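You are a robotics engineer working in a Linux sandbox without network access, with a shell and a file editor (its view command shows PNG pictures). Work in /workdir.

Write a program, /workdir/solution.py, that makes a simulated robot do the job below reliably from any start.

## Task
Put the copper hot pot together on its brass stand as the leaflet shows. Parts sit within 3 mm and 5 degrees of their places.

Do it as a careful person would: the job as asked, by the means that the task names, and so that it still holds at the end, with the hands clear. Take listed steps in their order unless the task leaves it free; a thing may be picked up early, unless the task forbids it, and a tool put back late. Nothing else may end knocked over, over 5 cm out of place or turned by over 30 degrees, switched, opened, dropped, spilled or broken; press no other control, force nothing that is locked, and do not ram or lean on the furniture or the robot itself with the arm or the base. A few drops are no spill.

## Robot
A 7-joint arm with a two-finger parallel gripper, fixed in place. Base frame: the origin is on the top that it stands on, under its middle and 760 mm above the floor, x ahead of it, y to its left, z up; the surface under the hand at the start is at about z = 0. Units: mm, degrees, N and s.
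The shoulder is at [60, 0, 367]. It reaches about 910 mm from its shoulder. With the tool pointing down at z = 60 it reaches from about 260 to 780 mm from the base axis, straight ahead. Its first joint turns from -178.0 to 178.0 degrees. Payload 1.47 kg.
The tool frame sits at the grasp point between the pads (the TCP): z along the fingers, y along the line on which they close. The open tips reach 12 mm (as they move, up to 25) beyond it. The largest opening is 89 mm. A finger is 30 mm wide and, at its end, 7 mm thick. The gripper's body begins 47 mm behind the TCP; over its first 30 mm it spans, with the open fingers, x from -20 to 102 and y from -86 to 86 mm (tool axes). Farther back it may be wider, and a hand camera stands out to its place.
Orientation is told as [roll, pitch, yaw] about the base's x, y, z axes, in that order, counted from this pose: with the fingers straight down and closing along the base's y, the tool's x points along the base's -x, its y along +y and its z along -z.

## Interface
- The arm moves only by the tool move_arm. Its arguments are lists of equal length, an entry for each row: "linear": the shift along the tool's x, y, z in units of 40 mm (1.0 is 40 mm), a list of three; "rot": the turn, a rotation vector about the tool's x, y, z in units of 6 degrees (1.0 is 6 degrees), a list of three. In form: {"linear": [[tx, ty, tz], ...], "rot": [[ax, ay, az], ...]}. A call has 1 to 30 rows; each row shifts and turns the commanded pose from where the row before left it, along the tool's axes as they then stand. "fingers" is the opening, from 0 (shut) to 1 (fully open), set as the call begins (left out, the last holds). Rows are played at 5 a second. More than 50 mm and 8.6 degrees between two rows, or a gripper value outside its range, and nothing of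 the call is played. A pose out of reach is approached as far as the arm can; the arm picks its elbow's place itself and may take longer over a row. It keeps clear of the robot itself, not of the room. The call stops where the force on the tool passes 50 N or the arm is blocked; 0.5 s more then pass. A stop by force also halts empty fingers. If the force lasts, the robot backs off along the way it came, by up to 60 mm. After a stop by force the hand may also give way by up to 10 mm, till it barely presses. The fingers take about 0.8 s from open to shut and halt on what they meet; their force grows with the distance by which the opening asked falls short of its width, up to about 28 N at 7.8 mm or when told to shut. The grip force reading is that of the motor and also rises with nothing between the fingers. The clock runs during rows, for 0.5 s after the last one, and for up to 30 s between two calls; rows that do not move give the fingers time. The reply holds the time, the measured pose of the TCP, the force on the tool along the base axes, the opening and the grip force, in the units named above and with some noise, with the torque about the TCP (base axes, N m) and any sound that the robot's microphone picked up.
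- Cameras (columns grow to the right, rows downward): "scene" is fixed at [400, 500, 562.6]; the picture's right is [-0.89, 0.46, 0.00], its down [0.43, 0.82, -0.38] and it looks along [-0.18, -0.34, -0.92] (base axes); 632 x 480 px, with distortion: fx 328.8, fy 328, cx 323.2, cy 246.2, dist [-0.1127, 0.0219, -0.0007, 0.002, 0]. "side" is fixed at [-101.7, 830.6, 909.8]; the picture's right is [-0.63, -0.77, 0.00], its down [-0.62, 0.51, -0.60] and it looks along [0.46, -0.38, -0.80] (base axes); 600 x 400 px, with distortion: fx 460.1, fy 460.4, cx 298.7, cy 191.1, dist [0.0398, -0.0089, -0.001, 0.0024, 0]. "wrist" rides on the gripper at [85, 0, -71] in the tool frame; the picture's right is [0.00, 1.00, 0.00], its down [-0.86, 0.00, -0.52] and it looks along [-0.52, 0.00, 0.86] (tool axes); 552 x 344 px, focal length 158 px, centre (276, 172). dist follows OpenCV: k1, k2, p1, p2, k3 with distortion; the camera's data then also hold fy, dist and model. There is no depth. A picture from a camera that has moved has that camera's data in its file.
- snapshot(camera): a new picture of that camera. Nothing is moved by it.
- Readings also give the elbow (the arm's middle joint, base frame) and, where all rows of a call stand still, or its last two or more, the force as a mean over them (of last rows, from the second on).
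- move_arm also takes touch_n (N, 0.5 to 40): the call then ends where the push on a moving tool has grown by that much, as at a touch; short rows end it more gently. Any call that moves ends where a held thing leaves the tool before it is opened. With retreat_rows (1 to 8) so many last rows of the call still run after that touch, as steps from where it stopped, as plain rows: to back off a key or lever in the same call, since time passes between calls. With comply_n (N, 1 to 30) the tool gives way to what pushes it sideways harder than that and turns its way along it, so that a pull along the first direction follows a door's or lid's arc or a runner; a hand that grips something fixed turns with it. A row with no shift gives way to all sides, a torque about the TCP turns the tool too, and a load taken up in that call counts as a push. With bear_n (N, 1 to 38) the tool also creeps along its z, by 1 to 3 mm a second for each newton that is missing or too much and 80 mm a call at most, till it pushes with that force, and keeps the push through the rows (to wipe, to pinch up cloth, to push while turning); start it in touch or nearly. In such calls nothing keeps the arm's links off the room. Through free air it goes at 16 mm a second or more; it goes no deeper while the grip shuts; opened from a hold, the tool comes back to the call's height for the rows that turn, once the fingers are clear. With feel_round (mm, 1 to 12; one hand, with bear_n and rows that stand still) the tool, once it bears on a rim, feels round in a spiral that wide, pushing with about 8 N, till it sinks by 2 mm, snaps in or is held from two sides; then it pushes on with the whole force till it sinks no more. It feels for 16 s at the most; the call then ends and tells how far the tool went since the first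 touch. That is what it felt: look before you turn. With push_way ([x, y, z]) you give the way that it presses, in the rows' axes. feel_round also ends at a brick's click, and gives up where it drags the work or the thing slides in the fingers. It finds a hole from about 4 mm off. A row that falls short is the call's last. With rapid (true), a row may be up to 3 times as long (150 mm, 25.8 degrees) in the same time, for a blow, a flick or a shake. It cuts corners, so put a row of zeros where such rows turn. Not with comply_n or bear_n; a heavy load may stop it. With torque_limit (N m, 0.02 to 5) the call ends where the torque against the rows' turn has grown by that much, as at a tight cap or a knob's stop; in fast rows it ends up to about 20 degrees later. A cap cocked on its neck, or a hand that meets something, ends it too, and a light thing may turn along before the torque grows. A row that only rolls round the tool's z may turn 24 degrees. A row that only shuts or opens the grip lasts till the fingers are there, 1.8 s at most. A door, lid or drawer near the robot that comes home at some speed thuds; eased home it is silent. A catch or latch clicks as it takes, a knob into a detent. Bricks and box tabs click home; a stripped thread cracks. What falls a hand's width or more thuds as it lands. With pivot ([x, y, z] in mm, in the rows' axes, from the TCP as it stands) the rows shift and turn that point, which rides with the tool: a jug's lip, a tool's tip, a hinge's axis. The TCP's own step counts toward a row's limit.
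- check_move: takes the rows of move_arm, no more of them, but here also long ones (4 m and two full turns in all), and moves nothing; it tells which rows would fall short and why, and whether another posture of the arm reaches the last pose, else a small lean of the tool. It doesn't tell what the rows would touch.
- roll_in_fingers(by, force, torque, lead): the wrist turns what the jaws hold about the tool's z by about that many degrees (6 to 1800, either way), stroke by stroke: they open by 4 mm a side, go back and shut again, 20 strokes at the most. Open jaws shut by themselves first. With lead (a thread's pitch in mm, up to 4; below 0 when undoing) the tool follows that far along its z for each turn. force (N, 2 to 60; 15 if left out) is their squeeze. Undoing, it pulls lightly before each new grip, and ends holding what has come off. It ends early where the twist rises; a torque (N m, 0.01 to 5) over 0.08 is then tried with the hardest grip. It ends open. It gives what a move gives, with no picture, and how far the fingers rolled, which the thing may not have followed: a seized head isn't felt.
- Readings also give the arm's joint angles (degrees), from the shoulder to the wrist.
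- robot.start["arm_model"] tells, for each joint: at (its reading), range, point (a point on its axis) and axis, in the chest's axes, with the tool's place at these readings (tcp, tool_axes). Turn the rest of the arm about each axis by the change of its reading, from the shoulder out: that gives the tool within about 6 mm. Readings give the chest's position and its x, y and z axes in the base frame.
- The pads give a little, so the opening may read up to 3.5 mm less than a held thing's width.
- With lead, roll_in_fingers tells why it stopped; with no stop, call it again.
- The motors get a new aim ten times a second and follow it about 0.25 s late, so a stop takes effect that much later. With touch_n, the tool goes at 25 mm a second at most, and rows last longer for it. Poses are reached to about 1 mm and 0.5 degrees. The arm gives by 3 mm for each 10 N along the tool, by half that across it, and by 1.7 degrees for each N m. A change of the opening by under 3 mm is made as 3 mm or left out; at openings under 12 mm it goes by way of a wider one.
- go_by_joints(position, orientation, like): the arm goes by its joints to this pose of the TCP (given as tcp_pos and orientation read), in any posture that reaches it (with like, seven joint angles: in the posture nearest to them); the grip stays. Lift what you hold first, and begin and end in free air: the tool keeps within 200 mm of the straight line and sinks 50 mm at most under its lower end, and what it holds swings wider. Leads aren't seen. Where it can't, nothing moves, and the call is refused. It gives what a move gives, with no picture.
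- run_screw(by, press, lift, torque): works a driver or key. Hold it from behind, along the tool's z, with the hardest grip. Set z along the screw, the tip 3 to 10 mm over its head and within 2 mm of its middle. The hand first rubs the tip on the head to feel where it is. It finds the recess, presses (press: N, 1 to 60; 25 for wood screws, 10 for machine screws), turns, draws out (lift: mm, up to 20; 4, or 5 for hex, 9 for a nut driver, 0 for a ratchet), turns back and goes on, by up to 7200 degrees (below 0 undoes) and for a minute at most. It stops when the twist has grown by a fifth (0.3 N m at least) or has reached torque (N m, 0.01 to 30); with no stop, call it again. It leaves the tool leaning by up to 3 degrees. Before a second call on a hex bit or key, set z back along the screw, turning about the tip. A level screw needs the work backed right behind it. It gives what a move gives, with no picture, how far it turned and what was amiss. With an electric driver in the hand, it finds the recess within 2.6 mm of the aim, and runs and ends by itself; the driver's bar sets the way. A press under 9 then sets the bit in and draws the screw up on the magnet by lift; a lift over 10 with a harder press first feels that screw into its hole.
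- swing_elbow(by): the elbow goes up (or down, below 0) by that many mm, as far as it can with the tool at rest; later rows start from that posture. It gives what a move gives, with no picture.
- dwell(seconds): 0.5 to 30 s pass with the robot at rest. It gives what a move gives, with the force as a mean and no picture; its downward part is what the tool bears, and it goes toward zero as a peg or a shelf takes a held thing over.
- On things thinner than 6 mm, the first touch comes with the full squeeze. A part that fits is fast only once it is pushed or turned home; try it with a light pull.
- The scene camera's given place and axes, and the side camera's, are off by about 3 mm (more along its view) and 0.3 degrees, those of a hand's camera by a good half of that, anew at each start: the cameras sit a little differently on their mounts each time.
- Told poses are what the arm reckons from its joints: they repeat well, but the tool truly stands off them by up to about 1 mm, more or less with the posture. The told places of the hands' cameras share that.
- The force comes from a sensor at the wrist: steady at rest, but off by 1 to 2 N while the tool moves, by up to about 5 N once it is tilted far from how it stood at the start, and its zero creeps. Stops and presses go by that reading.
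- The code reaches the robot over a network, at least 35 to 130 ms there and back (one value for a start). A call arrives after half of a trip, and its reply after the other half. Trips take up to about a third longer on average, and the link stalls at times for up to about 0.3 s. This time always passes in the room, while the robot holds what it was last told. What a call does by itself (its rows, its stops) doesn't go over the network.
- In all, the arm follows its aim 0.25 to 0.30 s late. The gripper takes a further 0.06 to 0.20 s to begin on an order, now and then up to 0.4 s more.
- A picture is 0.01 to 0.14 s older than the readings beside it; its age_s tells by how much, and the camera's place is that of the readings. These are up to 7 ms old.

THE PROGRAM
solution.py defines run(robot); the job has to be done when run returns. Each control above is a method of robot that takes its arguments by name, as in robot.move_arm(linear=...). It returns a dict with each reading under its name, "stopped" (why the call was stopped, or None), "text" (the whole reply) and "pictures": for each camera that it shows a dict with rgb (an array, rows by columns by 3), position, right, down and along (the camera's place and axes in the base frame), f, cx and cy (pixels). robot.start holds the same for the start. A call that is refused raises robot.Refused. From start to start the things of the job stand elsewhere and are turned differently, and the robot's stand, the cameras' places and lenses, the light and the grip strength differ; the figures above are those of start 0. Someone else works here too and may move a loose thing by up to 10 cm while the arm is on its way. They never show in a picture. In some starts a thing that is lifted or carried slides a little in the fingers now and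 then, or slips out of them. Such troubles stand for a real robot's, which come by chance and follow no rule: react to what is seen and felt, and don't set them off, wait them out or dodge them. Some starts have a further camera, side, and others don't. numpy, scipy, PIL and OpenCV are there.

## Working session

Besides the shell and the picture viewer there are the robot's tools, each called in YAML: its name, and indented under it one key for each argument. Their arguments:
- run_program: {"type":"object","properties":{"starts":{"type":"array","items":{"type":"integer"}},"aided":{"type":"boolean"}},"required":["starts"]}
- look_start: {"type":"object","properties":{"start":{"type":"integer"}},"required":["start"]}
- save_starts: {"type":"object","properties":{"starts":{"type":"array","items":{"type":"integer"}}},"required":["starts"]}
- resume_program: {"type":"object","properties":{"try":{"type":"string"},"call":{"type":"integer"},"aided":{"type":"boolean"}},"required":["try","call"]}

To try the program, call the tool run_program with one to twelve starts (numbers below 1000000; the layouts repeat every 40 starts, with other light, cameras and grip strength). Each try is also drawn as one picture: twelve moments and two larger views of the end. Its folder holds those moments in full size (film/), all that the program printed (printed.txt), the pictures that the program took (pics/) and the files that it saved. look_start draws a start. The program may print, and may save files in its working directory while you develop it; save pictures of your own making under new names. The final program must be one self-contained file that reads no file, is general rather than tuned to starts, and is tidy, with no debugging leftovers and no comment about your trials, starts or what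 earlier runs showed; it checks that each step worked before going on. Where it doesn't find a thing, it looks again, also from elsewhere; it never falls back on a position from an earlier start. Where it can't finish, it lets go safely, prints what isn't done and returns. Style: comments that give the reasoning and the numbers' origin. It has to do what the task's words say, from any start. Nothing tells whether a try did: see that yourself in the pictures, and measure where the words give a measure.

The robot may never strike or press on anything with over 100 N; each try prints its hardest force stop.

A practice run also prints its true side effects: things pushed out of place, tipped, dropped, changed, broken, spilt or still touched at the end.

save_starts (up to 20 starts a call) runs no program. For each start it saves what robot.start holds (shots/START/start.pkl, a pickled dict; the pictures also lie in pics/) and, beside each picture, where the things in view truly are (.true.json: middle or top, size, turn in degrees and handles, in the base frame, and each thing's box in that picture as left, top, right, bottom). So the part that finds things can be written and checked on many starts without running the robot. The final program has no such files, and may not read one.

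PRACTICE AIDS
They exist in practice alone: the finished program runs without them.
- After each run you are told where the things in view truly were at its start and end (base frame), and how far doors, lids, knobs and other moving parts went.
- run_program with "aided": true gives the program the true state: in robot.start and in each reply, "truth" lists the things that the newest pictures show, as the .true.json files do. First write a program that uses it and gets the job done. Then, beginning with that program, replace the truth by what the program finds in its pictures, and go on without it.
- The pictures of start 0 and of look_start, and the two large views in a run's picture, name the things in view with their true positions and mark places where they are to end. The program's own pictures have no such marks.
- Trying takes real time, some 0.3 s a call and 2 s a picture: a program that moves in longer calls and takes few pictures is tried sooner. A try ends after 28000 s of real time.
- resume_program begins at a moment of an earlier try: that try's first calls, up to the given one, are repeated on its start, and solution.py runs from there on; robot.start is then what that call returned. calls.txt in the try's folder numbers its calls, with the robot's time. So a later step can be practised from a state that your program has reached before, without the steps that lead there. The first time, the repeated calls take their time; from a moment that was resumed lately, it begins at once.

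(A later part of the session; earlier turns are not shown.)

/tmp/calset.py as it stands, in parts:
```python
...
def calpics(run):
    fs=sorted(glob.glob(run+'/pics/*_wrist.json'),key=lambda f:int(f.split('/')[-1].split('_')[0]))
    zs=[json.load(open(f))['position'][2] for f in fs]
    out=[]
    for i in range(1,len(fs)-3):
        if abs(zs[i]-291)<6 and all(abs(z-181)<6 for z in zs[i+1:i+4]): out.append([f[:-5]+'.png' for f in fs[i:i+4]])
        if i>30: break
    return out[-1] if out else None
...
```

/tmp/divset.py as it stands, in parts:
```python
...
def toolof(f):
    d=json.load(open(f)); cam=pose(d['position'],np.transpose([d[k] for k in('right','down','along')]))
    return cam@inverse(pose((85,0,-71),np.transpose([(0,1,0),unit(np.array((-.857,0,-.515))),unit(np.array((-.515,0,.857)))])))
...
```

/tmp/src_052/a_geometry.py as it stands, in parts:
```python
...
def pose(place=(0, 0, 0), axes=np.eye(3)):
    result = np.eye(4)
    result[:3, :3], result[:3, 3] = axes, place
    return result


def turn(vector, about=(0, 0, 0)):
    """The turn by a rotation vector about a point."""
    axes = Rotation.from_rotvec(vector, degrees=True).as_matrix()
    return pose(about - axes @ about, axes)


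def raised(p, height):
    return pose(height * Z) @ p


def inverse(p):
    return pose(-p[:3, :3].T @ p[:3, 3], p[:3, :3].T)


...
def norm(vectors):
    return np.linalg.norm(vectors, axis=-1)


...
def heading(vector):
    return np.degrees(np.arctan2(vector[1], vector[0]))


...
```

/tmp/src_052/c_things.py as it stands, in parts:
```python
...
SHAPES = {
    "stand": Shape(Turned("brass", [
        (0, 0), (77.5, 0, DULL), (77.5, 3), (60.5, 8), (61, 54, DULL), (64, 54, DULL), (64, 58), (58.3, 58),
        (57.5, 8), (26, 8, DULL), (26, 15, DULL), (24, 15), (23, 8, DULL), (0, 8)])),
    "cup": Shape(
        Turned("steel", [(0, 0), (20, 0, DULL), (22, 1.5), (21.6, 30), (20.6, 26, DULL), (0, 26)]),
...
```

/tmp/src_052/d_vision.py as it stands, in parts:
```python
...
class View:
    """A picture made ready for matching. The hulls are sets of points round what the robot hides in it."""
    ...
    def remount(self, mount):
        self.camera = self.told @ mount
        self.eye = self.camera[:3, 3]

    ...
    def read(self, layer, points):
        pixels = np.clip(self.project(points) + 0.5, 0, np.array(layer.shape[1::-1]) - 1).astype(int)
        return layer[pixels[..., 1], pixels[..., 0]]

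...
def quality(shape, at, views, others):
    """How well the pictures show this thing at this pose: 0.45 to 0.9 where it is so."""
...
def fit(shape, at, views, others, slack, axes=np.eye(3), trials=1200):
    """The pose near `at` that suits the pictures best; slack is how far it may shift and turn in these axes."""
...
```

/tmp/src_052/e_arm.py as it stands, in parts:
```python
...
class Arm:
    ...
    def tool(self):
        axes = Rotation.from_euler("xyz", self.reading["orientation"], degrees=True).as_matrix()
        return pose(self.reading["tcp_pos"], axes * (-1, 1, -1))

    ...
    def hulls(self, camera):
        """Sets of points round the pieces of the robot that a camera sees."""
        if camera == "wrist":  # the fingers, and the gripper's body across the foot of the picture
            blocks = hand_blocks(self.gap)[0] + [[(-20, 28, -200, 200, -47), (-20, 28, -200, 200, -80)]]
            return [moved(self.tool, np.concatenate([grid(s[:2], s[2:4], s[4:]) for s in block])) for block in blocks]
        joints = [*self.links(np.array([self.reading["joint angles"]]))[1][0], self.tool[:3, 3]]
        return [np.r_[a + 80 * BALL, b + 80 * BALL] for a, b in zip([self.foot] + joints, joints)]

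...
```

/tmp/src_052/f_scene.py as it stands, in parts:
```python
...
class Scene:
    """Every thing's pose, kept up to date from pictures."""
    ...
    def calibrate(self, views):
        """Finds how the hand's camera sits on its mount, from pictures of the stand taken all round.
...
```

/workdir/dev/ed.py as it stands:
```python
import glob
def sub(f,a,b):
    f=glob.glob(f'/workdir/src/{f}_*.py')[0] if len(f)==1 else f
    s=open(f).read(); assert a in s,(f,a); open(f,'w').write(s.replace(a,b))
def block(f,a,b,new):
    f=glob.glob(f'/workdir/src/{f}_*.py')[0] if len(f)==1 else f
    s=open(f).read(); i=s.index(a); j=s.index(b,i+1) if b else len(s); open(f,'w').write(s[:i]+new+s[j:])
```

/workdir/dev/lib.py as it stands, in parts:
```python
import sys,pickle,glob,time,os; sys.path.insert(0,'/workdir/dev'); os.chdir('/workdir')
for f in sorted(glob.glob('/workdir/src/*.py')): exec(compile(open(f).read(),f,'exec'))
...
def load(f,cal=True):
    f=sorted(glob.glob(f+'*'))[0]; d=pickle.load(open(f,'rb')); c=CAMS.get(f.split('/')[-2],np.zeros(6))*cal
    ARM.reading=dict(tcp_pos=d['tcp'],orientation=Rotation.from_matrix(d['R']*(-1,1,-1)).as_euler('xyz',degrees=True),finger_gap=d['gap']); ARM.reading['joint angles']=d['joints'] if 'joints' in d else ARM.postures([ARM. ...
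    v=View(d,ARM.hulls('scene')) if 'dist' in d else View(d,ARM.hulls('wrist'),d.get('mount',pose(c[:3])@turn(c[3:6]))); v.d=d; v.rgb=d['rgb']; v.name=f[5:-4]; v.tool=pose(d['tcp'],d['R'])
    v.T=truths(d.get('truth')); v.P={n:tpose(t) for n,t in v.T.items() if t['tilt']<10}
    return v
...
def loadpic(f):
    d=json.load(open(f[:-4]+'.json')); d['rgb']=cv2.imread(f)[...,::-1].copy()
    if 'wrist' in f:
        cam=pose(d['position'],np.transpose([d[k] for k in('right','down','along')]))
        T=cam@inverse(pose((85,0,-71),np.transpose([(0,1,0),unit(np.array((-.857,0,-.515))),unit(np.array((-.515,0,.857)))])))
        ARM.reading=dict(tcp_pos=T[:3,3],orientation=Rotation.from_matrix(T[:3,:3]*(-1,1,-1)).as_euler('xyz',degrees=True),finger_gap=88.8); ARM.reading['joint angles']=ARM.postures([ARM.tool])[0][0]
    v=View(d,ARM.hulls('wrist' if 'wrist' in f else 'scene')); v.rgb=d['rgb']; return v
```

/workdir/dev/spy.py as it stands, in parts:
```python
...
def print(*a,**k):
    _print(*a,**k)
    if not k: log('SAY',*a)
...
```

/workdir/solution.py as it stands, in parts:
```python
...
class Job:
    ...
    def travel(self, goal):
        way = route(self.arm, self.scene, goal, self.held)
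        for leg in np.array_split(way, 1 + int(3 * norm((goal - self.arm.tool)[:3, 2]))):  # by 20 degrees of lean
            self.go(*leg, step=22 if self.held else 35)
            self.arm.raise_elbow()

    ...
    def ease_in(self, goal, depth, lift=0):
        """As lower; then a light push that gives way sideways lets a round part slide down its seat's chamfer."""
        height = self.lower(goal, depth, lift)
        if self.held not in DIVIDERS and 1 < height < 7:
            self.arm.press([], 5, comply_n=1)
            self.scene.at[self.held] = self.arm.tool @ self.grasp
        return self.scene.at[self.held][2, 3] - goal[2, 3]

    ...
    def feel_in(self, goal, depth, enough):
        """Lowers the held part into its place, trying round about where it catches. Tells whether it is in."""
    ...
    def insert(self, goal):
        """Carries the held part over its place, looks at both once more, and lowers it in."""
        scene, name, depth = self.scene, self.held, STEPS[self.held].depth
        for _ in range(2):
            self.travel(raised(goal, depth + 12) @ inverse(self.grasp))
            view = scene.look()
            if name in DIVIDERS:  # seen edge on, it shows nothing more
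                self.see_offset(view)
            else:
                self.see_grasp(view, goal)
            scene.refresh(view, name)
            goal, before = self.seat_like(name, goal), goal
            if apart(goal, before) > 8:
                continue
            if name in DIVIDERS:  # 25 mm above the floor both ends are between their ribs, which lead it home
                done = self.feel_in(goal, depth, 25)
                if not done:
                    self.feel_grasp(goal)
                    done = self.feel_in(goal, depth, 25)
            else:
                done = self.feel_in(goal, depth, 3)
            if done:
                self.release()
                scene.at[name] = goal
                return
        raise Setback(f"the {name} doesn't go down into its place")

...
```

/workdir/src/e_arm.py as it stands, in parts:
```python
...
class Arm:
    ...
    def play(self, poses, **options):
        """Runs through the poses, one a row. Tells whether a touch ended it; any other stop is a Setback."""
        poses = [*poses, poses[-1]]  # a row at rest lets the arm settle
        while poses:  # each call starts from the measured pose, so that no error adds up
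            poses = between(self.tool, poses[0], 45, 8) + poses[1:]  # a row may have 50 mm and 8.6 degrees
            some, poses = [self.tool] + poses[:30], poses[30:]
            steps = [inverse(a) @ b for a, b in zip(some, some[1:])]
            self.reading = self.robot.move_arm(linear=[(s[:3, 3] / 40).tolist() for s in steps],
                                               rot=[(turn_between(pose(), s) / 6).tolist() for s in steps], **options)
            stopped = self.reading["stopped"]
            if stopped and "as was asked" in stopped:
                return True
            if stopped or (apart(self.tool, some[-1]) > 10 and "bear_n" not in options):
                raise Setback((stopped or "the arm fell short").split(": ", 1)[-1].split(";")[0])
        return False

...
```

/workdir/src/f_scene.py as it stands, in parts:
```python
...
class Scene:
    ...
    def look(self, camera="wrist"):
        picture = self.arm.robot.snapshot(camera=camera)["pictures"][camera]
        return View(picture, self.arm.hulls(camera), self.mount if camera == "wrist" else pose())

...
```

run_program:
  starts: [27]
  aided: true

```text
start 27: the program ran to its end; ended at 536 s after 228 calls; force stops 0; side effects: none; picture: runs/052_start27/film.png
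truly, at the start (base frame, mm): steel fuel cup middle [604.0, 101.0, 15.0], turned 106.0 degrees; black flame ring middle [707.0, -59.0, 10.0], turned -128.0 degrees; copper chimney pot middle [601.0, -176.0, 56.0], turned 141.0 degrees; steel divider middle [520.0, 202.0, 27.0], turned -41.0 degrees; steel divider middle [489.0, 166.0, 27.0], turned 139.0 degrees; copper ring lid middle [271.0, 171.0, 19.0], turned 159.0 degrees; brass flue middle [245.0, 371.0, 33.0], turned -50.0 degrees; damper cap middle [426.0, 263.0, 15.0], turned -174.0 degrees; leaflet middle [328.0, -283.0, 133.0], turned 125.0 degrees; brass burner stand middle [460.0, 41.0, 29.0], turned 130.0 degrees
truly, at the end (base frame, mm): steel fuel cup middle [459.0, 41.0, 23.0], turned 106.0 degrees; black flame ring middle [459.0, 41.0, 40.0], turned -147.0 degrees; copper chimney pot middle [460.0, 41.0, 106.0], turned 130.0 degrees; steel divider middle [492.0, 3.0, 83.0], turned -49.0 degrees; steel divider middle [428.0, 79.0, 83.0], turned 130.0 degrees; copper ring lid middle [461.0, 41.0, 123.0], turned 130.0 degrees; brass flue middle [460.0, 41.0, 183.0], turned -97.0 degrees; damper cap middle [460.0, 40.0, 223.0], turned 167.0 degrees; brass burner stand middle [460.0, 41.0, 29.0], turned 130.0 degrees; divider rack middle [506.0, 185.0, 9.0], turned 139.0 degrees; leaflet middle [328.0, -283.0, 133.0], turned 125.0 degrees
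The flue has slid by 21 mm in the fingers.
The hot pot is put together.
```

run_program:
  starts: [376,377,378,379,380,381,382,383,384,385,386,387]

```text
start 376: the program ran to its end; ended at 517 s after 232 calls; force stops 0; side effects: none; picture: runs/053_start376/film.png
truly, at the start (base frame, mm): steel fuel cup middle [563.0, -452.0, 15.0], turned 56.0 degrees; black flame ring middle [522.0, -608.0, 10.0], turned -144.0 degrees; copper chimney pot middle [335.0, -601.0, 56.0], turned 93.0 degrees; steel divider middle [567.0, -252.0, 27.0], turned -126.0 degrees; steel divider middle [528.0, -223.0, 27.0], turned 54.0 degrees; copper ring lid middle [376.0, -103.0, 19.0], turned 96.0 degrees; brass flue middle [513.0, -61.0, 33.0], turned -13.0 degrees; damper cap middle [514.0, 53.0, 15.0], turned 170.0 degrees; divider rack middle [547.0, -238.0, 9.0], turned 54.0 degrees; brass burner stand middle [404.0, -346.0, 29.0], turned 85.0 degrees
truly, at the end (base frame, mm): steel fuel cup middle [404.0, -346.0, 23.0], turned 51.0 degrees; black flame ring middle [404.0, -347.0, 40.0], turned -134.0 degrees; copper chimney pot middle [404.0, -347.0, 106.0], turned 86.0 degrees; steel divider middle [408.0, -298.0, 83.0], turned 85.0 degrees; steel divider middle [400.0, -398.0, 83.0], turned -94.0 degrees; copper ring lid middle [405.0, -348.0, 123.0], turned 84.0 degrees; brass flue middle [404.0, -347.0, 183.0], turned -49.0 degrees; damper cap middle [404.0, -348.0, 223.0], turned 120.0 degrees; brass burner stand middle [404.0, -346.0, 29.0], turned 85.0 degrees; divider rack middle [546.0, -237.0, 9.0], turned 54.0 degrees
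The hot pot is put together.

start 377: the program ran to its end; ended at 493 s after 226 calls; force stops 0; side effects: none; picture: runs/053_start377/film.png
truly, at the start (base frame, mm): steel fuel cup middle [603.0, -244.0, 15.0], turned 87.0 degrees; black flame ring middle [590.0, -437.0, 10.0], turned -166.0 degrees; copper chimney pot middle [409.0, -551.0, 56.0], turned 37.0 degrees; steel divider middle [609.0, -142.0, 27.0], turned -92.0 degrees; steel divider middle [561.0, -140.0, 27.0], turned 88.0 degrees; copper ring lid middle [363.0, -43.0, 19.0], turned 37.0 degrees; brass flue middle [527.0, -3.0, 33.0], turned 80.0 degrees; damper cap middle [631.0, 8.0, 15.0], turned -174.0 degrees; brass burner stand middle [454.0, -296.0, 29.0], turned 85.0 degrees; leaflet middle [154.0, -437.0, 133.0], turned 92.0 degrees; divider rack middle [585.0, -141.0, 9.0], turned 88.0 degrees
truly, at the end (base frame, mm): steel fuel cup middle [455.0, -296.0, 23.0], turned 82.0 degrees; black flame ring middle [455.0, -297.0, 40.0], turned -156.0 degrees; copper chimney pot middle [454.0, -297.0, 106.0], turned 86.0 degrees; steel divider middle [457.0, -248.0, 83.0], turned 86.0 degrees; steel divider middle [450.0, -348.0, 83.0], turned -94.0 degrees; copper ring lid middle [453.0, -297.0, 123.0], turned 86.0 degrees; brass flue middle [454.0, -297.0, 183.0], turned 44.0 degrees; damper cap middle [455.0, -298.0, 223.0], turned 151.0 degrees; brass burner stand middle [454.0, -296.0, 29.0], turned 85.0 degrees; divider rack middle [584.0, -141.0, 9.0], turned 88.0 degrees; leaflet middle [154.0, -437.0, 133.0], turned 92.0 degrees
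The hot pot is put together.

start 378: the program ran to its end; ended at 522 s after 230 calls; force stops 0; side effects: none; picture: runs/053_start378/film.png
truly, at the start (base frame, mm): steel fuel cup middle [848.0, 58.0, 15.0], turned -18.0 degrees; black flame ring middle [743.0, 198.0, 10.0], turned 159.0 degrees; copper chimney pot middle [736.0, -63.0, 56.0], turned 49.0 degrees; steel divider middle [589.0, 336.0, 27.0], turned -34.0 degrees; steel divider middle [562.0, 296.0, 27.0], turned 146.0 degrees; copper ring lid middle [426.0, 215.0, 19.0], turned 142.0 degrees; brass flue middle [343.0, 427.0, 33.0], turned 118.0 degrees; damper cap middle [440.0, 410.0, 15.0], turned 36.0 degrees; divider rack middle [575.0, 316.0, 9.0], turned 146.0 degrees; brass burner stand middle [601.0, 112.0, 29.0], turned 130.0 degrees
truly, at the end (base frame, mm): steel fuel cup middle [601.0, 112.0, 23.0], turned -25.0 degrees; black flame ring middle [602.0, 112.0, 40.0], turned 154.0 degrees; copper chimney pot middle [600.0, 113.0, 106.0], turned 129.0 degrees; steel divider middle [568.0, 152.0, 83.0], turned 129.0 degrees; steel divider middle [632.0, 75.0, 83.0], turned -51.0 degrees; copper ring lid middle [600.0, 112.0, 123.0], turned 129.0 degrees; brass flue middle [601.0, 112.0, 183.0], turned 66.0 degrees; damper cap middle [602.0, 112.0, 223.0], turned 0.0 degrees; brass burner stand middle [601.0, 112.0, 29.0], turned 130.0 degrees; divider rack middle [574.0, 314.0, 9.0], turned 146.0 degrees
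The pot has slid by 7 mm in the fingers.
The hot pot is put together.

start 379: the program ran to its end; ended at 839 s after 354 calls; force stops 0; side effects: none; picture: runs/053_start379/film.png
truly, at the start (base frame, mm): steel fuel cup middle [379.0, 651.0, 15.0], turned -82.0 degrees; black flame ring middle [538.0, 640.0, 10.0], turned 12.0 degrees; copper chimney pot middle [559.0, 447.0, 56.0], turned -95.0 degrees; steel divider middle [220.0, 594.0, 27.0], turned -11.0 degrees; steel divider middle [211.0, 547.0, 27.0], turned 169.0 degrees; copper ring lid middle [31.0, 422.0, 19.0], turned 120.0 degrees; brass flue middle [111.0, 685.0, 33.0], turned 36.0 degrees; damper cap middle [37.0, 644.0, 15.0], turned -169.0 degrees; divider rack middle [216.0, 570.0, 9.0], turned 169.0 degrees
truly, at the end (base frame, mm): steel fuel cup middle [345.0, 505.0, 23.0], turned -87.0 degrees; black flame ring middle [346.0, 505.0, 40.0], turned 48.0 degrees; copper chimney pot middle [346.0, 505.0, 106.0], turned -5.0 degrees; steel divider middle [297.0, 509.0, 83.0], turned 176.0 degrees; steel divider middle [397.0, 501.0, 83.0], turned -5.0 degrees; copper ring lid middle [348.0, 505.0, 123.0], turned 175.0 degrees; brass flue middle [346.0, 505.0, 183.0], turned -1.0 degrees; damper cap middle [347.0, 506.0, 223.0], turned 127.0 degrees; brass burner stand middle [346.0, 504.0, 29.0], turned 175.0 degrees; divider rack middle [216.0, 571.0, 9.0], turned 169.0 degrees
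Setback with the ring: the held thing left the tool.
The ring has slid by 2 mm in the fingers.
Setback with the pot: the held thing left the tool.
The pot has slid by 1 mm in the fingers.
The flue has slid by 6 mm in the fingers.
Setback with the cap: the cap isn't between the fingers.
Setback with the cap: the held thing left the tool.
The hot pot is put together.

start 380: the program ran to its end; ended at 544 s after 229 calls; force stops 0; side effects: none; picture: runs/053_start380/film.png
truly, at the start (base frame, mm): steel fuel cup middle [747.0, 168.0, 15.0], turned -164.0 degrees; black flame ring middle [820.0, 15.0, 10.0], turned 9.0 degrees; copper chimney pot middle [704.0, -99.0, 56.0], turned -142.0 degrees; steel divider middle [671.0, 286.0, 27.0], turned -69.0 degrees; steel divider middle [626.0, 269.0, 27.0], turned 111.0 degrees; copper ring lid middle [412.0, 229.0, 19.0], turned 113.0 degrees; brass flue middle [446.0, 515.0, 33.0], turned -117.0 degrees; damper cap middle [540.0, 403.0, 15.0], turned 118.0 degrees; leaflet middle [385.0, -197.0, 133.0], turned 141.0 degrees; brass burner stand middle [601.0, 112.0, 29.0], turned 130.0 degrees
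truly, at the end (base frame, mm): steel fuel cup middle [602.0, 111.0, 23.0], turned -154.0 degrees; black flame ring middle [602.0, 111.0, 40.0], turned 19.0 degrees; copper chimney pot middle [601.0, 111.0, 106.0], turned -49.0 degrees; steel divider middle [568.0, 149.0, 83.0], turned 130.0 degrees; steel divider middle [635.0, 73.0, 83.0], turned -49.0 degrees; copper ring lid middle [601.0, 110.0, 123.0], turned 131.0 degrees; brass flue middle [601.0, 111.0, 183.0], turned -168.0 degrees; damper cap middle [602.0, 111.0, 223.0], turned 84.0 degrees; brass burner stand middle [601.0, 112.0, 29.0], turned 130.0 degrees; divider rack middle [648.0, 277.0, 9.0], turned 112.0 degrees
The hot pot is put together.

start 381: the program ran to its end; ended at 623 s after 260 calls; force stops 0; side effects: none; picture: runs/053_start381/film.png
truly, at the start (base frame, mm): steel fuel cup middle [669.0, 129.0, 15.0], turned -105.0 degrees; black flame ring middle [787.0, -48.0, 10.0], turned -63.0 degrees; copper chimney pot middle [640.0, -159.0, 56.0], turned 39.0 degrees; steel divider middle [558.0, 255.0, 27.0], turned -48.0 degrees; steel divider middle [522.0, 223.0, 27.0], turned 132.0 degrees; copper ring lid middle [277.0, 184.0, 19.0], turned 118.0 degrees; brass flue middle [415.0, 266.0, 33.0], turned 134.0 degrees; damper cap middle [356.0, 351.0, 15.0], turned 139.0 degrees; leaflet middle [374.0, -269.0, 133.0], turned 131.0 degrees; brass burner stand middle [530.0, 41.0, 29.0], turned 130.0 degrees
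truly, at the end (base frame, mm): steel fuel cup middle [531.0, 41.0, 23.0], turned -111.0 degrees; black flame ring middle [532.0, 41.0, 40.0], turned -55.0 degrees; copper chimney pot middle [530.0, 42.0, 106.0], turned 129.0 degrees; steel divider middle [498.0, 81.0, 83.0], turned 129.0 degrees; steel divider middle [561.0, 3.0, 83.0], turned -51.0 degrees; copper ring lid middle [529.0, 42.0, 123.0], turned 128.0 degrees; brass flue middle [530.0, 42.0, 183.0], turned 117.0 degrees; damper cap middle [530.0, 41.0, 223.0], turned 104.0 degrees; brass burner stand middle [530.0, 41.0, 29.0], turned 130.0 degrees; divider rack middle [539.0, 238.0, 9.0], turned 132.0 degrees; leaflet middle [374.0, -269.0, 133.0], turned 131.0 degrees
Setback with the pot: the held thing left the tool.
The pot has slid by 1 mm in the fingers.
The lid has slid by 5 mm in the fingers.
The hot pot is put together.

start 382: the program ran to its end; ended at 625 s after 276 calls; force stops 0; side effects: none; picture: runs/053_start382/film.png
truly, at the start (base frame, mm): steel fuel cup middle [484.0, 588.0, 15.0], turned 95.0 degrees; black flame ring middle [570.0, 631.0, 10.0], turned 174.0 degrees; copper chimney pot middle [596.0, 460.0, 56.0], turned -90.0 degrees; steel divider middle [241.0, 668.0, 27.0], turned -3.0 degrees; steel divider middle [239.0, 620.0, 27.0], turned 177.0 degrees; copper ring lid middle [98.0, 417.0, 19.0], turned 49.0 degrees; brass flue middle [120.0, 691.0, 33.0], turned -144.0 degrees; damper cap middle [41.0, 590.0, 15.0], turned -171.0 degrees; leaflet middle [463.0, 117.0, 133.0], turned 157.0 degrees; brass burner stand middle [346.0, 504.0, 29.0], turned 175.0 degrees
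truly, at the end (base frame, mm): steel fuel cup middle [345.0, 504.0, 23.0], turned 89.0 degrees; black flame ring middle [345.0, 505.0, 40.0], turned 173.0 degrees; copper chimney pot middle [346.0, 505.0, 106.0], turned -7.0 degrees; steel divider middle [296.0, 511.0, 83.0], turned 173.0 degrees; steel divider middle [396.0, 499.0, 83.0], turned -7.0 degrees; copper ring lid middle [346.0, 505.0, 123.0], turned -7.0 degrees; brass flue middle [346.0, 505.0, 183.0], turned -148.0 degrees; damper cap middle [347.0, 505.0, 223.0], turned 154.0 degrees; brass burner stand middle [346.0, 504.0, 29.0], turned 175.0 degrees; divider rack middle [240.0, 641.0, 9.0], turned 176.0 degrees
The pot has moved by 83 mm.
The pot has slid by 3 mm in the fingers.
The lid has slid by 3 mm in the fingers.
The hot pot is put together.

start 383: the program ran to its end; ended at 573 s after 239 calls; force stops 0; side effects: none; picture: runs/053_start383/film.png
truly, at the start (base frame, mm): steel fuel cup middle [631.0, 164.0, 15.0], turned 15.0 degrees; black flame ring middle [741.0, 36.0, 10.0], turned -87.0 degrees; copper chimney pot middle [685.0, -174.0, 56.0], turned 135.0 degrees; steel divider middle [516.0, 254.0, 27.0], turned -58.0 degrees; steel divider middle [475.0, 228.0, 27.0], turned 122.0 degrees; copper ring lid middle [292.0, 152.0, 19.0], turned 133.0 degrees; brass flue middle [393.0, 282.0, 33.0], turned 20.0 degrees; damper cap middle [345.0, 414.0, 15.0], turned -10.0 degrees; divider rack middle [496.0, 241.0, 9.0], turned 122.0 degrees; brass burner stand middle [530.0, 41.0, 29.0], turned 130.0 degrees
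truly, at the end (base frame, mm): steel fuel cup middle [530.0, 41.0, 23.0], turned 10.0 degrees; black flame ring middle [531.0, 40.0, 40.0], turned -62.0 degrees; copper chimney pot middle [531.0, 40.0, 106.0], turned 131.0 degrees; steel divider middle [497.0, 79.0, 83.0], turned 130.0 degrees; steel divider middle [563.0, 3.0, 83.0], turned -49.0 degrees; copper ring lid middle [530.0, 40.0, 123.0], turned 130.0 degrees; brass flue middle [530.0, 40.0, 183.0], turned -15.0 degrees; damper cap middle [530.0, 39.0, 223.0], turned -60.0 degrees; brass burner stand middle [530.0, 41.0, 29.0], turned 130.0 degrees; divider rack middle [494.0, 240.0, 9.0], turned 122.0 degrees; leaflet middle [332.0, -275.0, 133.0], turned 111.0 degrees
The cup has slid by 2 mm in the fingers.
Setback with the lid: the lid isn't between the fingers.
The hot pot is put together.

start 384: the program ran to its end; ended at 477 s after 210 calls; force stops 0; side effects: none; picture: runs/053_start384/film.png
truly, at the start (base frame, mm): steel fuel cup middle [590.0, -294.0, 15.0], turned -129.0 degrees; black flame ring middle [284.0, -255.0, 10.0], turned -14.0 degrees; copper chimney pot middle [417.0, -481.0, 56.0], turned 20.0 degrees; steel divider middle [582.0, -69.0, 27.0], turned -83.0 degrees; steel divider middle [534.0, -75.0, 27.0], turned 97.0 degrees; copper ring lid middle [324.0, -32.0, 19.0], turned 176.0 degrees; brass flue middle [552.0, 127.0, 33.0], turned 9.0 degrees; damper cap middle [591.0, 48.0, 15.0], turned 95.0 degrees; divider rack middle [558.0, -72.0, 9.0], turned 97.0 degrees
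truly, at the end (base frame, mm): steel fuel cup middle [454.0, -246.0, 23.0], turned -133.0 degrees; black flame ring middle [455.0, -246.0, 40.0], turned -4.0 degrees; copper chimney pot middle [455.0, -245.0, 106.0], turned 85.0 degrees; steel divider middle [459.0, -195.0, 83.0], turned 85.0 degrees; steel divider middle [451.0, -295.0, 83.0], turned -95.0 degrees; copper ring lid middle [455.0, -245.0, 123.0], turned 85.0 degrees; brass flue middle [455.0, -245.0, 183.0], turned -35.0 degrees; damper cap middle [455.0, -246.0, 223.0], turned 60.0 degrees; brass burner stand middle [454.0, -246.0, 29.0], turned 85.0 degrees; divider rack middle [558.0, -72.0, 9.0], turned 96.0 degrees
The lid has slid by 8 mm in the fingers.
The flue has slid by 22 mm in the fingers.
The hot pot is put together.

start 385: the program ran to its end; ended at 487 s after 213 calls; force stops 0; side effects: none; picture: runs/053_start385/film.png
truly, at the start (base frame, mm): steel fuel cup middle [632.0, 137.0, 15.0], turned 127.0 degrees; black flame ring middle [585.0, -115.0, 10.0], turned 16.0 degrees; copper chimney pot middle [721.0, -215.0, 56.0], turned 51.0 degrees; steel divider middle [494.0, 227.0, 27.0], turned -68.0 degrees; steel divider middle [449.0, 209.0, 27.0], turned 112.0 degrees; copper ring lid middle [301.0, 144.0, 19.0], turned 141.0 degrees; brass flue middle [357.0, 355.0, 33.0], turned 39.0 degrees; damper cap middle [418.0, 433.0, 15.0], turned 80.0 degrees; divider rack middle [471.0, 218.0, 9.0], turned 112.0 degrees; brass burner stand middle [530.0, 41.0, 29.0], turned 130.0 degrees
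truly, at the end (base frame, mm): steel fuel cup middle [531.0, 42.0, 23.0], turned 122.0 degrees; black flame ring middle [532.0, 42.0, 40.0], turned 55.0 degrees; copper chimney pot middle [530.0, 40.0, 106.0], turned 130.0 degrees; steel divider middle [561.0, 2.0, 83.0], turned -50.0 degrees; steel divider middle [497.0, 78.0, 83.0], turned 130.0 degrees; copper ring lid middle [530.0, 40.0, 123.0], turned 130.0 degrees; brass flue middle [529.0, 41.0, 183.0], turned 4.0 degrees; damper cap middle [529.0, 41.0, 223.0], turned 46.0 degrees; brass burner stand middle [530.0, 41.0, 29.0], turned 130.0 degrees; divider rack middle [471.0, 218.0, 9.0], turned 112.0 degrees; leaflet middle [387.0, -271.0, 133.0], turned 134.0 degrees
The cup has slid by 1 mm in the fingers.
The hot pot is put together.

start 386: the program ran to its end; ended at 599 s after 272 calls; force stops 0; side effects: none; picture: runs/053_start386/film.png
truly, at the start (base frame, mm): steel fuel cup middle [746.0, 39.0, 15.0], turned -51.0 degrees; black flame ring middle [808.0, -91.0, 10.0], turned -153.0 degrees; copper chimney pot middle [637.0, -165.0, 56.0], turned 53.0 degrees; steel divider middle [494.0, 270.0, 27.0], turned -69.0 degrees; steel divider middle [449.0, 253.0, 27.0], turned 111.0 degrees; copper ring lid middle [311.0, 130.0, 19.0], turned 131.0 degrees; brass flue middle [388.0, 450.0, 33.0], turned -99.0 degrees; damper cap middle [601.0, 211.0, 15.0], turned 42.0 degrees; brass burner stand middle [530.0, 41.0, 29.0], turned 130.0 degrees; leaflet middle [404.0, -243.0, 133.0], turned 132.0 degrees; divider rack middle [472.0, 262.0, 9.0], turned 111.0 degrees
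truly, at the end (base frame, mm): steel fuel cup middle [530.0, 42.0, 23.0], turned -42.0 degrees; black flame ring middle [531.0, 42.0, 40.0], turned -143.0 degrees; copper chimney pot middle [530.0, 41.0, 106.0], turned 127.0 degrees; steel divider middle [499.0, 81.0, 83.0], turned 126.0 degrees; steel divider middle [560.0, 2.0, 83.0], turned -53.0 degrees; copper ring lid middle [530.0, 42.0, 123.0], turned 128.0 degrees; brass flue middle [530.0, 41.0, 183.0], turned -153.0 degrees; damper cap middle [530.0, 41.0, 223.0], turned 37.0 degrees; brass burner stand middle [530.0, 41.0, 29.0], turned 130.0 degrees; leaflet middle [404.0, -243.0, 133.0], turned 132.0 degrees; divider rack middle [471.0, 261.0, 9.0], turned 110.0 degrees
The lid has slid by 5 mm in the fingers.
All parts are on, but the pot has shifted.

start 387: the program ran to its end; ended at 512 s after 229 calls; force stops 0; side effects: none; picture: runs/053_start387/film.png
truly, at the start (base frame, mm): steel fuel cup middle [604.0, 101.0, 15.0], turned 106.0 degrees; black flame ring middle [707.0, -59.0, 10.0], turned -128.0 degrees; copper chimney pot middle [601.0, -176.0, 56.0], turned 141.0 degrees; steel divider middle [520.0, 202.0, 27.0], turned -41.0 degrees; steel divider middle [489.0, 166.0, 27.0], turned 139.0 degrees; copper ring lid middle [271.0, 171.0, 19.0], turned 159.0 degrees; brass flue middle [245.0, 371.0, 33.0], turned -50.0 degrees; damper cap middle [426.0, 263.0, 15.0], turned -174.0 degrees; leaflet middle [328.0, -283.0, 133.0], turned 125.0 degrees; brass burner stand middle [460.0, 41.0, 29.0], turned 130.0 degrees
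truly, at the end (base frame, mm): steel fuel cup middle [460.0, 42.0, 23.0], turned 101.0 degrees; black flame ring middle [460.0, 42.0, 40.0], turned -117.0 degrees; copper chimney pot middle [460.0, 40.0, 106.0], turned 129.0 degrees; steel divider middle [491.0, 2.0, 83.0], turned -51.0 degrees; steel divider middle [428.0, 80.0, 83.0], turned 129.0 degrees; copper ring lid middle [461.0, 40.0, 123.0], turned 127.0 degrees; brass flue middle [460.0, 41.0, 183.0], turned -99.0 degrees; damper cap middle [460.0, 41.0, 223.0], turned 167.0 degrees; brass burner stand middle [460.0, 41.0, 29.0], turned 130.0 degrees; divider rack middle [504.0, 184.0, 9.0], turned 139.0 degrees; leaflet middle [328.0, -283.0, 133.0], turned 125.0 degrees
The lid has slid by 2 mm in the fingers.
The hot pot is put together.
```

```bash
cd /workdir; cat > /tmp/potyaw.py <<'EOF'
exec(open('/tmp/divset.py').read().split("OFF=np")[0])
run=sys.argv[1]; yaw=float(sys.argv[2])
vs=[loadpic(f) for f in calpics(run)]; s=Scene(ARM); s.at['stand']=pose(ARM.tool[:3,3]*(1,1,0)); print(s.calibrate(vs),s.mount[:3,3],s.at['stand'][:3,3])
fs=sorted(glob.glob(run+'/pics/*_wrist.json'),key=lambda f:int(f.split('/')[-1].split('_')[0])); st=s.at['stand']; P=raised(st,50)@turn(yaw*Z)
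for f in fs:
    T=toolof(f)
    if norm((T-st)[:2,3])<70 and T[2,3]>140:
        v=loadpic(f[:-5]+'.png'); v.remount(s.mount); at=fit(SHAPES['pot'],P,[v],[],(2,2,.5,0,0,6)); q=quality(SHAPES['pot'],at,[v],[])
        if q>.4: print(f[-14:-11],(T-st)[:3,3],'q',round(q,2),'fit',round(quality(SHAPES['pot'].fittings,at,[v],[(SHAPES['pot'].body,at)]),2),(at-st)[:3,3],round(heading(at[:,0]),1))
EOF
python /tmp/potyaw.py runs/053_start386 128.5; awk '{print $2,$4}' runs/053_start386/calls.txt | sed 's/move_arm/m/;s/snapshot/S/' | tr '\n' ' ' | cut -c600-2600
```

```text
0.8264883257753495 [-0.9   1.34 -1.08] [530.33  42.22  -0.14]
110 [ -0.29   0.62 217.01] q 0.8 fit 0.2 [ 0.99 -0.1  49.92] 129.4
112 [ -0.25   0.42 216.56] q 0.8 fit 0.58 [ 0.7   0.72 49.82] 129.9
131 [ 33.88 -37.6  235.55] q 0.61 fit 0.51 [ 0.76  0.62 49.62] 130.3
140 [ 32.5  -38.19 215.59] q 0.72 fit 0.13 [-0.45  0.59 49.76] 130.1
143 [ 32.84 -38.13 215.39] q 0.72 fit 0.27 [ 0.03  0.82 49.77] 129.1
162 [-33.65  39.39 236.81] q 0.66 fit 0.59 [ 0.02  0.38 50.02] 129.6
173 [-32.51  40.57 216.  ] q 0.74 fit 0.18 [-0.31  0.93 50.14] 129.1
175 [-32.66  40.05 214.8 ] q 0.73 fit 0.15 [-1.09  0.4  49.76] 129.9
259 [ -1.38   1.14 197.44] q 0.41 fit 0.16 [-0.41 -0.97 50.04] 126.0
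262 [ -1.56   1.54 209.62] q 0.46 fit 0.62 [-0.69 -0.05 49.9 ] 127.3
287 [ -1.11   0.35 271.58] q 0.48 fit 0.42 [-0.74 -0.82 50.42] 126.9
289 [ -1.15   0.57 271.73] q 0.45 fit 0.53 [-0.67 -0.25 50.27] 126.7
304 [  0.1   -0.29 285.64] q 0.48 fit 0.15 [-0.68 -0.49 50.06] 127.7
310 [ -0.15   0.29 293.13] q 0.5 fit 0.37 [-0.38 -1.2  50.5 ] 126.9
312 [ -0.7    0.29 292.71] q 0.45 fit 0.46 [-0.36 -0.66 50.15] 126.7
 170.1 m 174.0 m 175.2 m 175.3 S 177.7 m 177.8 S 181.7 m 181.7 S 185.0 m 188.0 m 189.4 m 191.2 m 193.7 m 193.9 S 199.4 m 199.5 S 204.6 m 208.7 m 209.9 swing_elbow 209.9 S 216.5 m 217.8 swing_elbow 217.9 S 221.6 m 224.3 m 225.5 m 225.6 S 227.1 m 227.2 S 233.8 m 235.2 swing_elbow 235.3 S 237.1 m 243.8 m 250.4 m 253.7 m 255.1 m 257.0 m 260.4 m 260.5 S 266.2 m 266.3 S 269.9 m 276.6 m 281.2 m 282.3 swing_elbow 282.4 S 287.9 m 287.9 S 291.9 m 292.9 swing_elbow 295.6 m 296.8 m 296.9 S 298.4 m 298.4 S 305.2 m 306.3 m 306.4 S 308.2 m 314.8 m 321.5 m 324.4 m 325.6 m 327.5 m 334.1 m 336.4 m 336.6 S 342.0 m 342.1 S 346.2 m 349.3 m 349.3 S 355.0 m 355.1 S 360.0 m 362.6 m 363.8 m 363.9 S 365.9 m 366.0 S 370.8 m 371.0 S 373.9 m 380.0 m 382.4 m 383.6 m 384.7 m 386.3 m 388.8 m 390.0 m 391.0 m 392.8 m 393.8 m 394.8 m 396.6 m 399.0 m 400.3 m 401.3 m 403.3 m 405.8 m 407.0 m 408.0 m 409.9 m 412.3 m 413.5 m 414.6 m 416.6 m 419.0 m 420.3 m 421.3 m 423.2 m 425.7 m 426.9 m 427.9 m 429.6 m 432.1 m 433.3 m 434.3 m 436.0 m 437.0 m 438.0 m 439.5 m 440.6 m 441.6 m 443.2 m 444.3 m 445.3 m 446.7 m 447.7 m 448.7 m 450.5 m 451.6 m 452.6 m 454.3 m 455.4 m 456.4 m 458.4 m 460.9 m 462.3 m 462.4 S 465.1 m 471.3 m 473.8 m 475.6 m 477.4 m 480.5 m 480.6 S 486.1 m 486.1 S 491.5 m 498.2 m 499.9 m 501.4 swing_elbow 501.4 S 507.2 m 508.2 swing_elbow 508.3 S 511.8 m 515.4 m 516.6 m 516.8 S 518.8 m 518.9 S 525.7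 m 526.7 m 526.8 S 529.5 m 532.9 m 534.3 m 536.1 m 539.4 m 539.5 S 545.0 m 545.0 S 548.6 m 555.1 m 555.2 S 560.9 m 562.2 swing_elbow 562.3 S 566.2 m 568.8 m 570.0 m 570.1 S 571.8 m 571.9 S 576.2 m 576.3 S 578.9 m 581.7 m 583.1 m 585.0 m 588.0 m 588.1 S 593.6 m 593.8 S 597.2 m 599.0 m 
```

View /workdir/runs/053_start386/film.png

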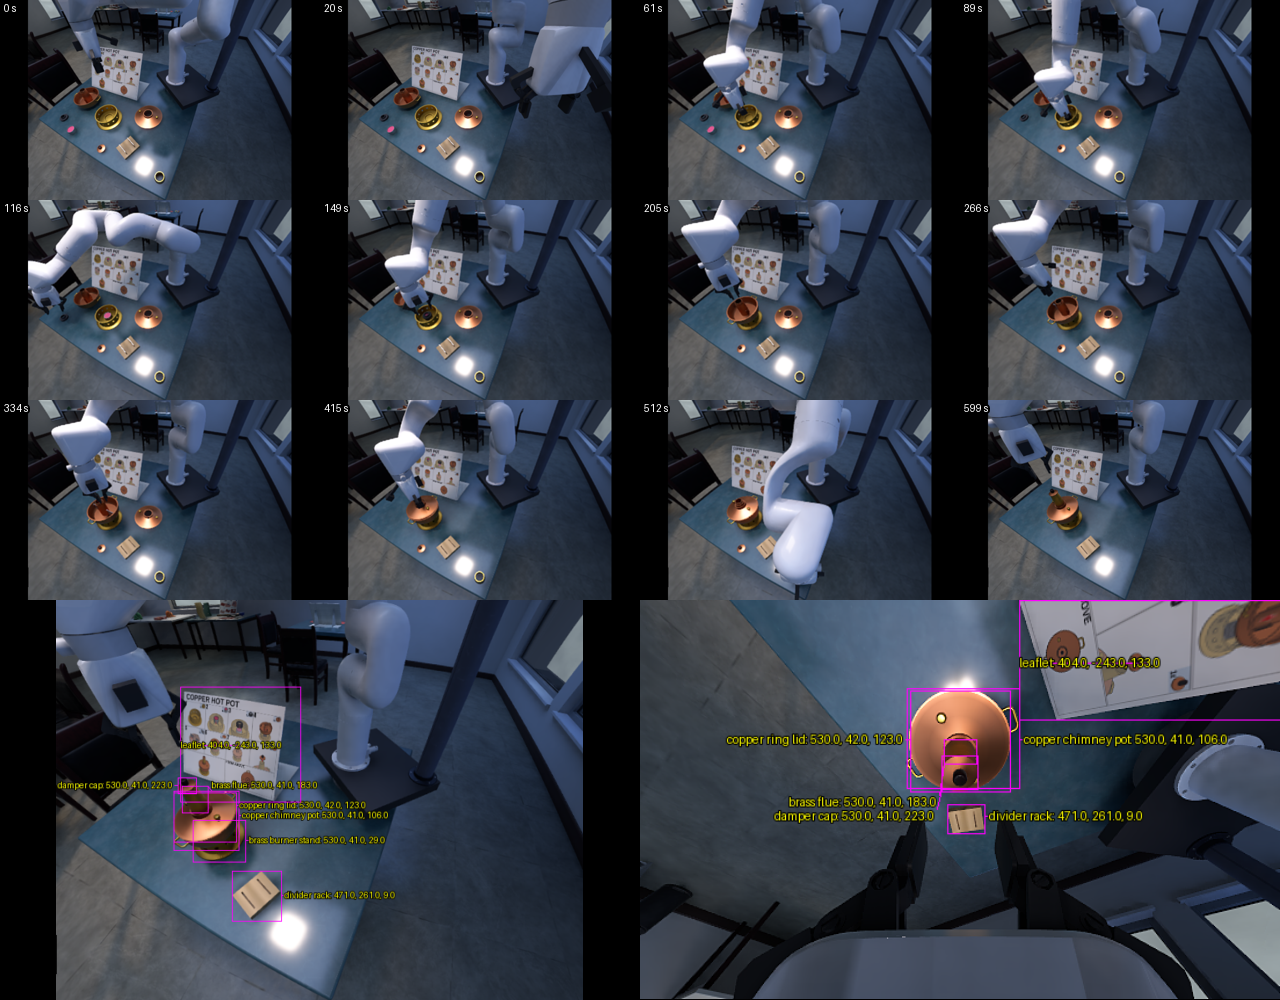

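```bash
cd /workdir; cat > /tmp/t.py <<'EOF'
exec(open('/tmp/divset.py').read().split("OFF=np")[0])
run='runs/053_start386'
vs=[loadpic(f) for f in calpics(run)]; s=Scene(ARM); s.at['stand']=pose(ARM.tool[:3,3]*(1,1,0)); s.calibrate(vs)
fs=sorted(glob.glob(run+'/pics/*_wrist.json'),key=lambda f:int(f.split('/')[-1].split('_')[0])); ims=[]
for f in fs:
    k=int(f[-14:-11])
    if 184<k<259:
        T=toolof(f); v=loadpic(f[:-5]+'.png'); ARM.reading['finger_gap']=52; d=json.load(open(f)); d['rgb']=v.rgb; w=View(d,ARM.hulls('wrist'),s.mount); w.rgb=v.rgb
        B=SHAPES['lid'].body; at=fit(B,pose(T[:3,3]-48*Z),[w],[],(5,1,10,0,0,0),T[:3,:3]); print(k,T[:3,3],(inverse(T)@at)[:3,3],round(quality(B,at,[w],[]),2))
EOF
python /tmp/t.py
```

```text
185 [310.67 132.02  48.05] [-0.79  0.61 48.41] 0.91
187 [310.54 131.79  48.09] [-0.73 -0.02 48.42] 0.93
189 [528.55  42.3  220.81] [-0.78  0.02 48.45] 0.85
252 [530.09  43.14 219.55] [-0.25  0.11 53.14] 0.85
```

```bash
cd /workdir; cat > /tmp/e5.py <<'EOF'
import sys; sys.path.insert(0,'/workdir/dev')
from ed import *
sub('h','''        for _ in range(2):
            self.travel(raised(goal, depth + 12)''','''        for attempt in range(3):
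            self.travel(raised(goal, depth + 12)''')
sub('h','''            else:
                done = self.feel_in(goal, depth, 3)
''','''            elif attempt == 0:  # what seems to rest too high may just have slid, so it is looked at before any nudge
                done = self.ease_in(goal, depth) <= 3
            else:
                done = self.feel_in(goal, depth, 3)
''')
EOF
python /tmp/e5.py; cat src/*.py > solution.py; python -m py_compile solution.py; awk 'length>120' solution.py; grep -nE "truth|pickle|open\(|FORCED" solution.py; md5sum solution.py; cp solution.py /tmp/final_054.py; cp -r src /tmp/src_054; diff /tmp/final_052.py solution.py
```

```text
9d210d4b4561639d933c19ddc25805d3  solution.py
1583c1583
<         for _ in range(2):
---
>         for attempt in range(3):
1598a1599,1600
>             elif attempt == 0:  # what seems to rest too high may just have slid, so it is looked at before any nudge
>                 done = self.ease_in(goal, depth) <= 3
```

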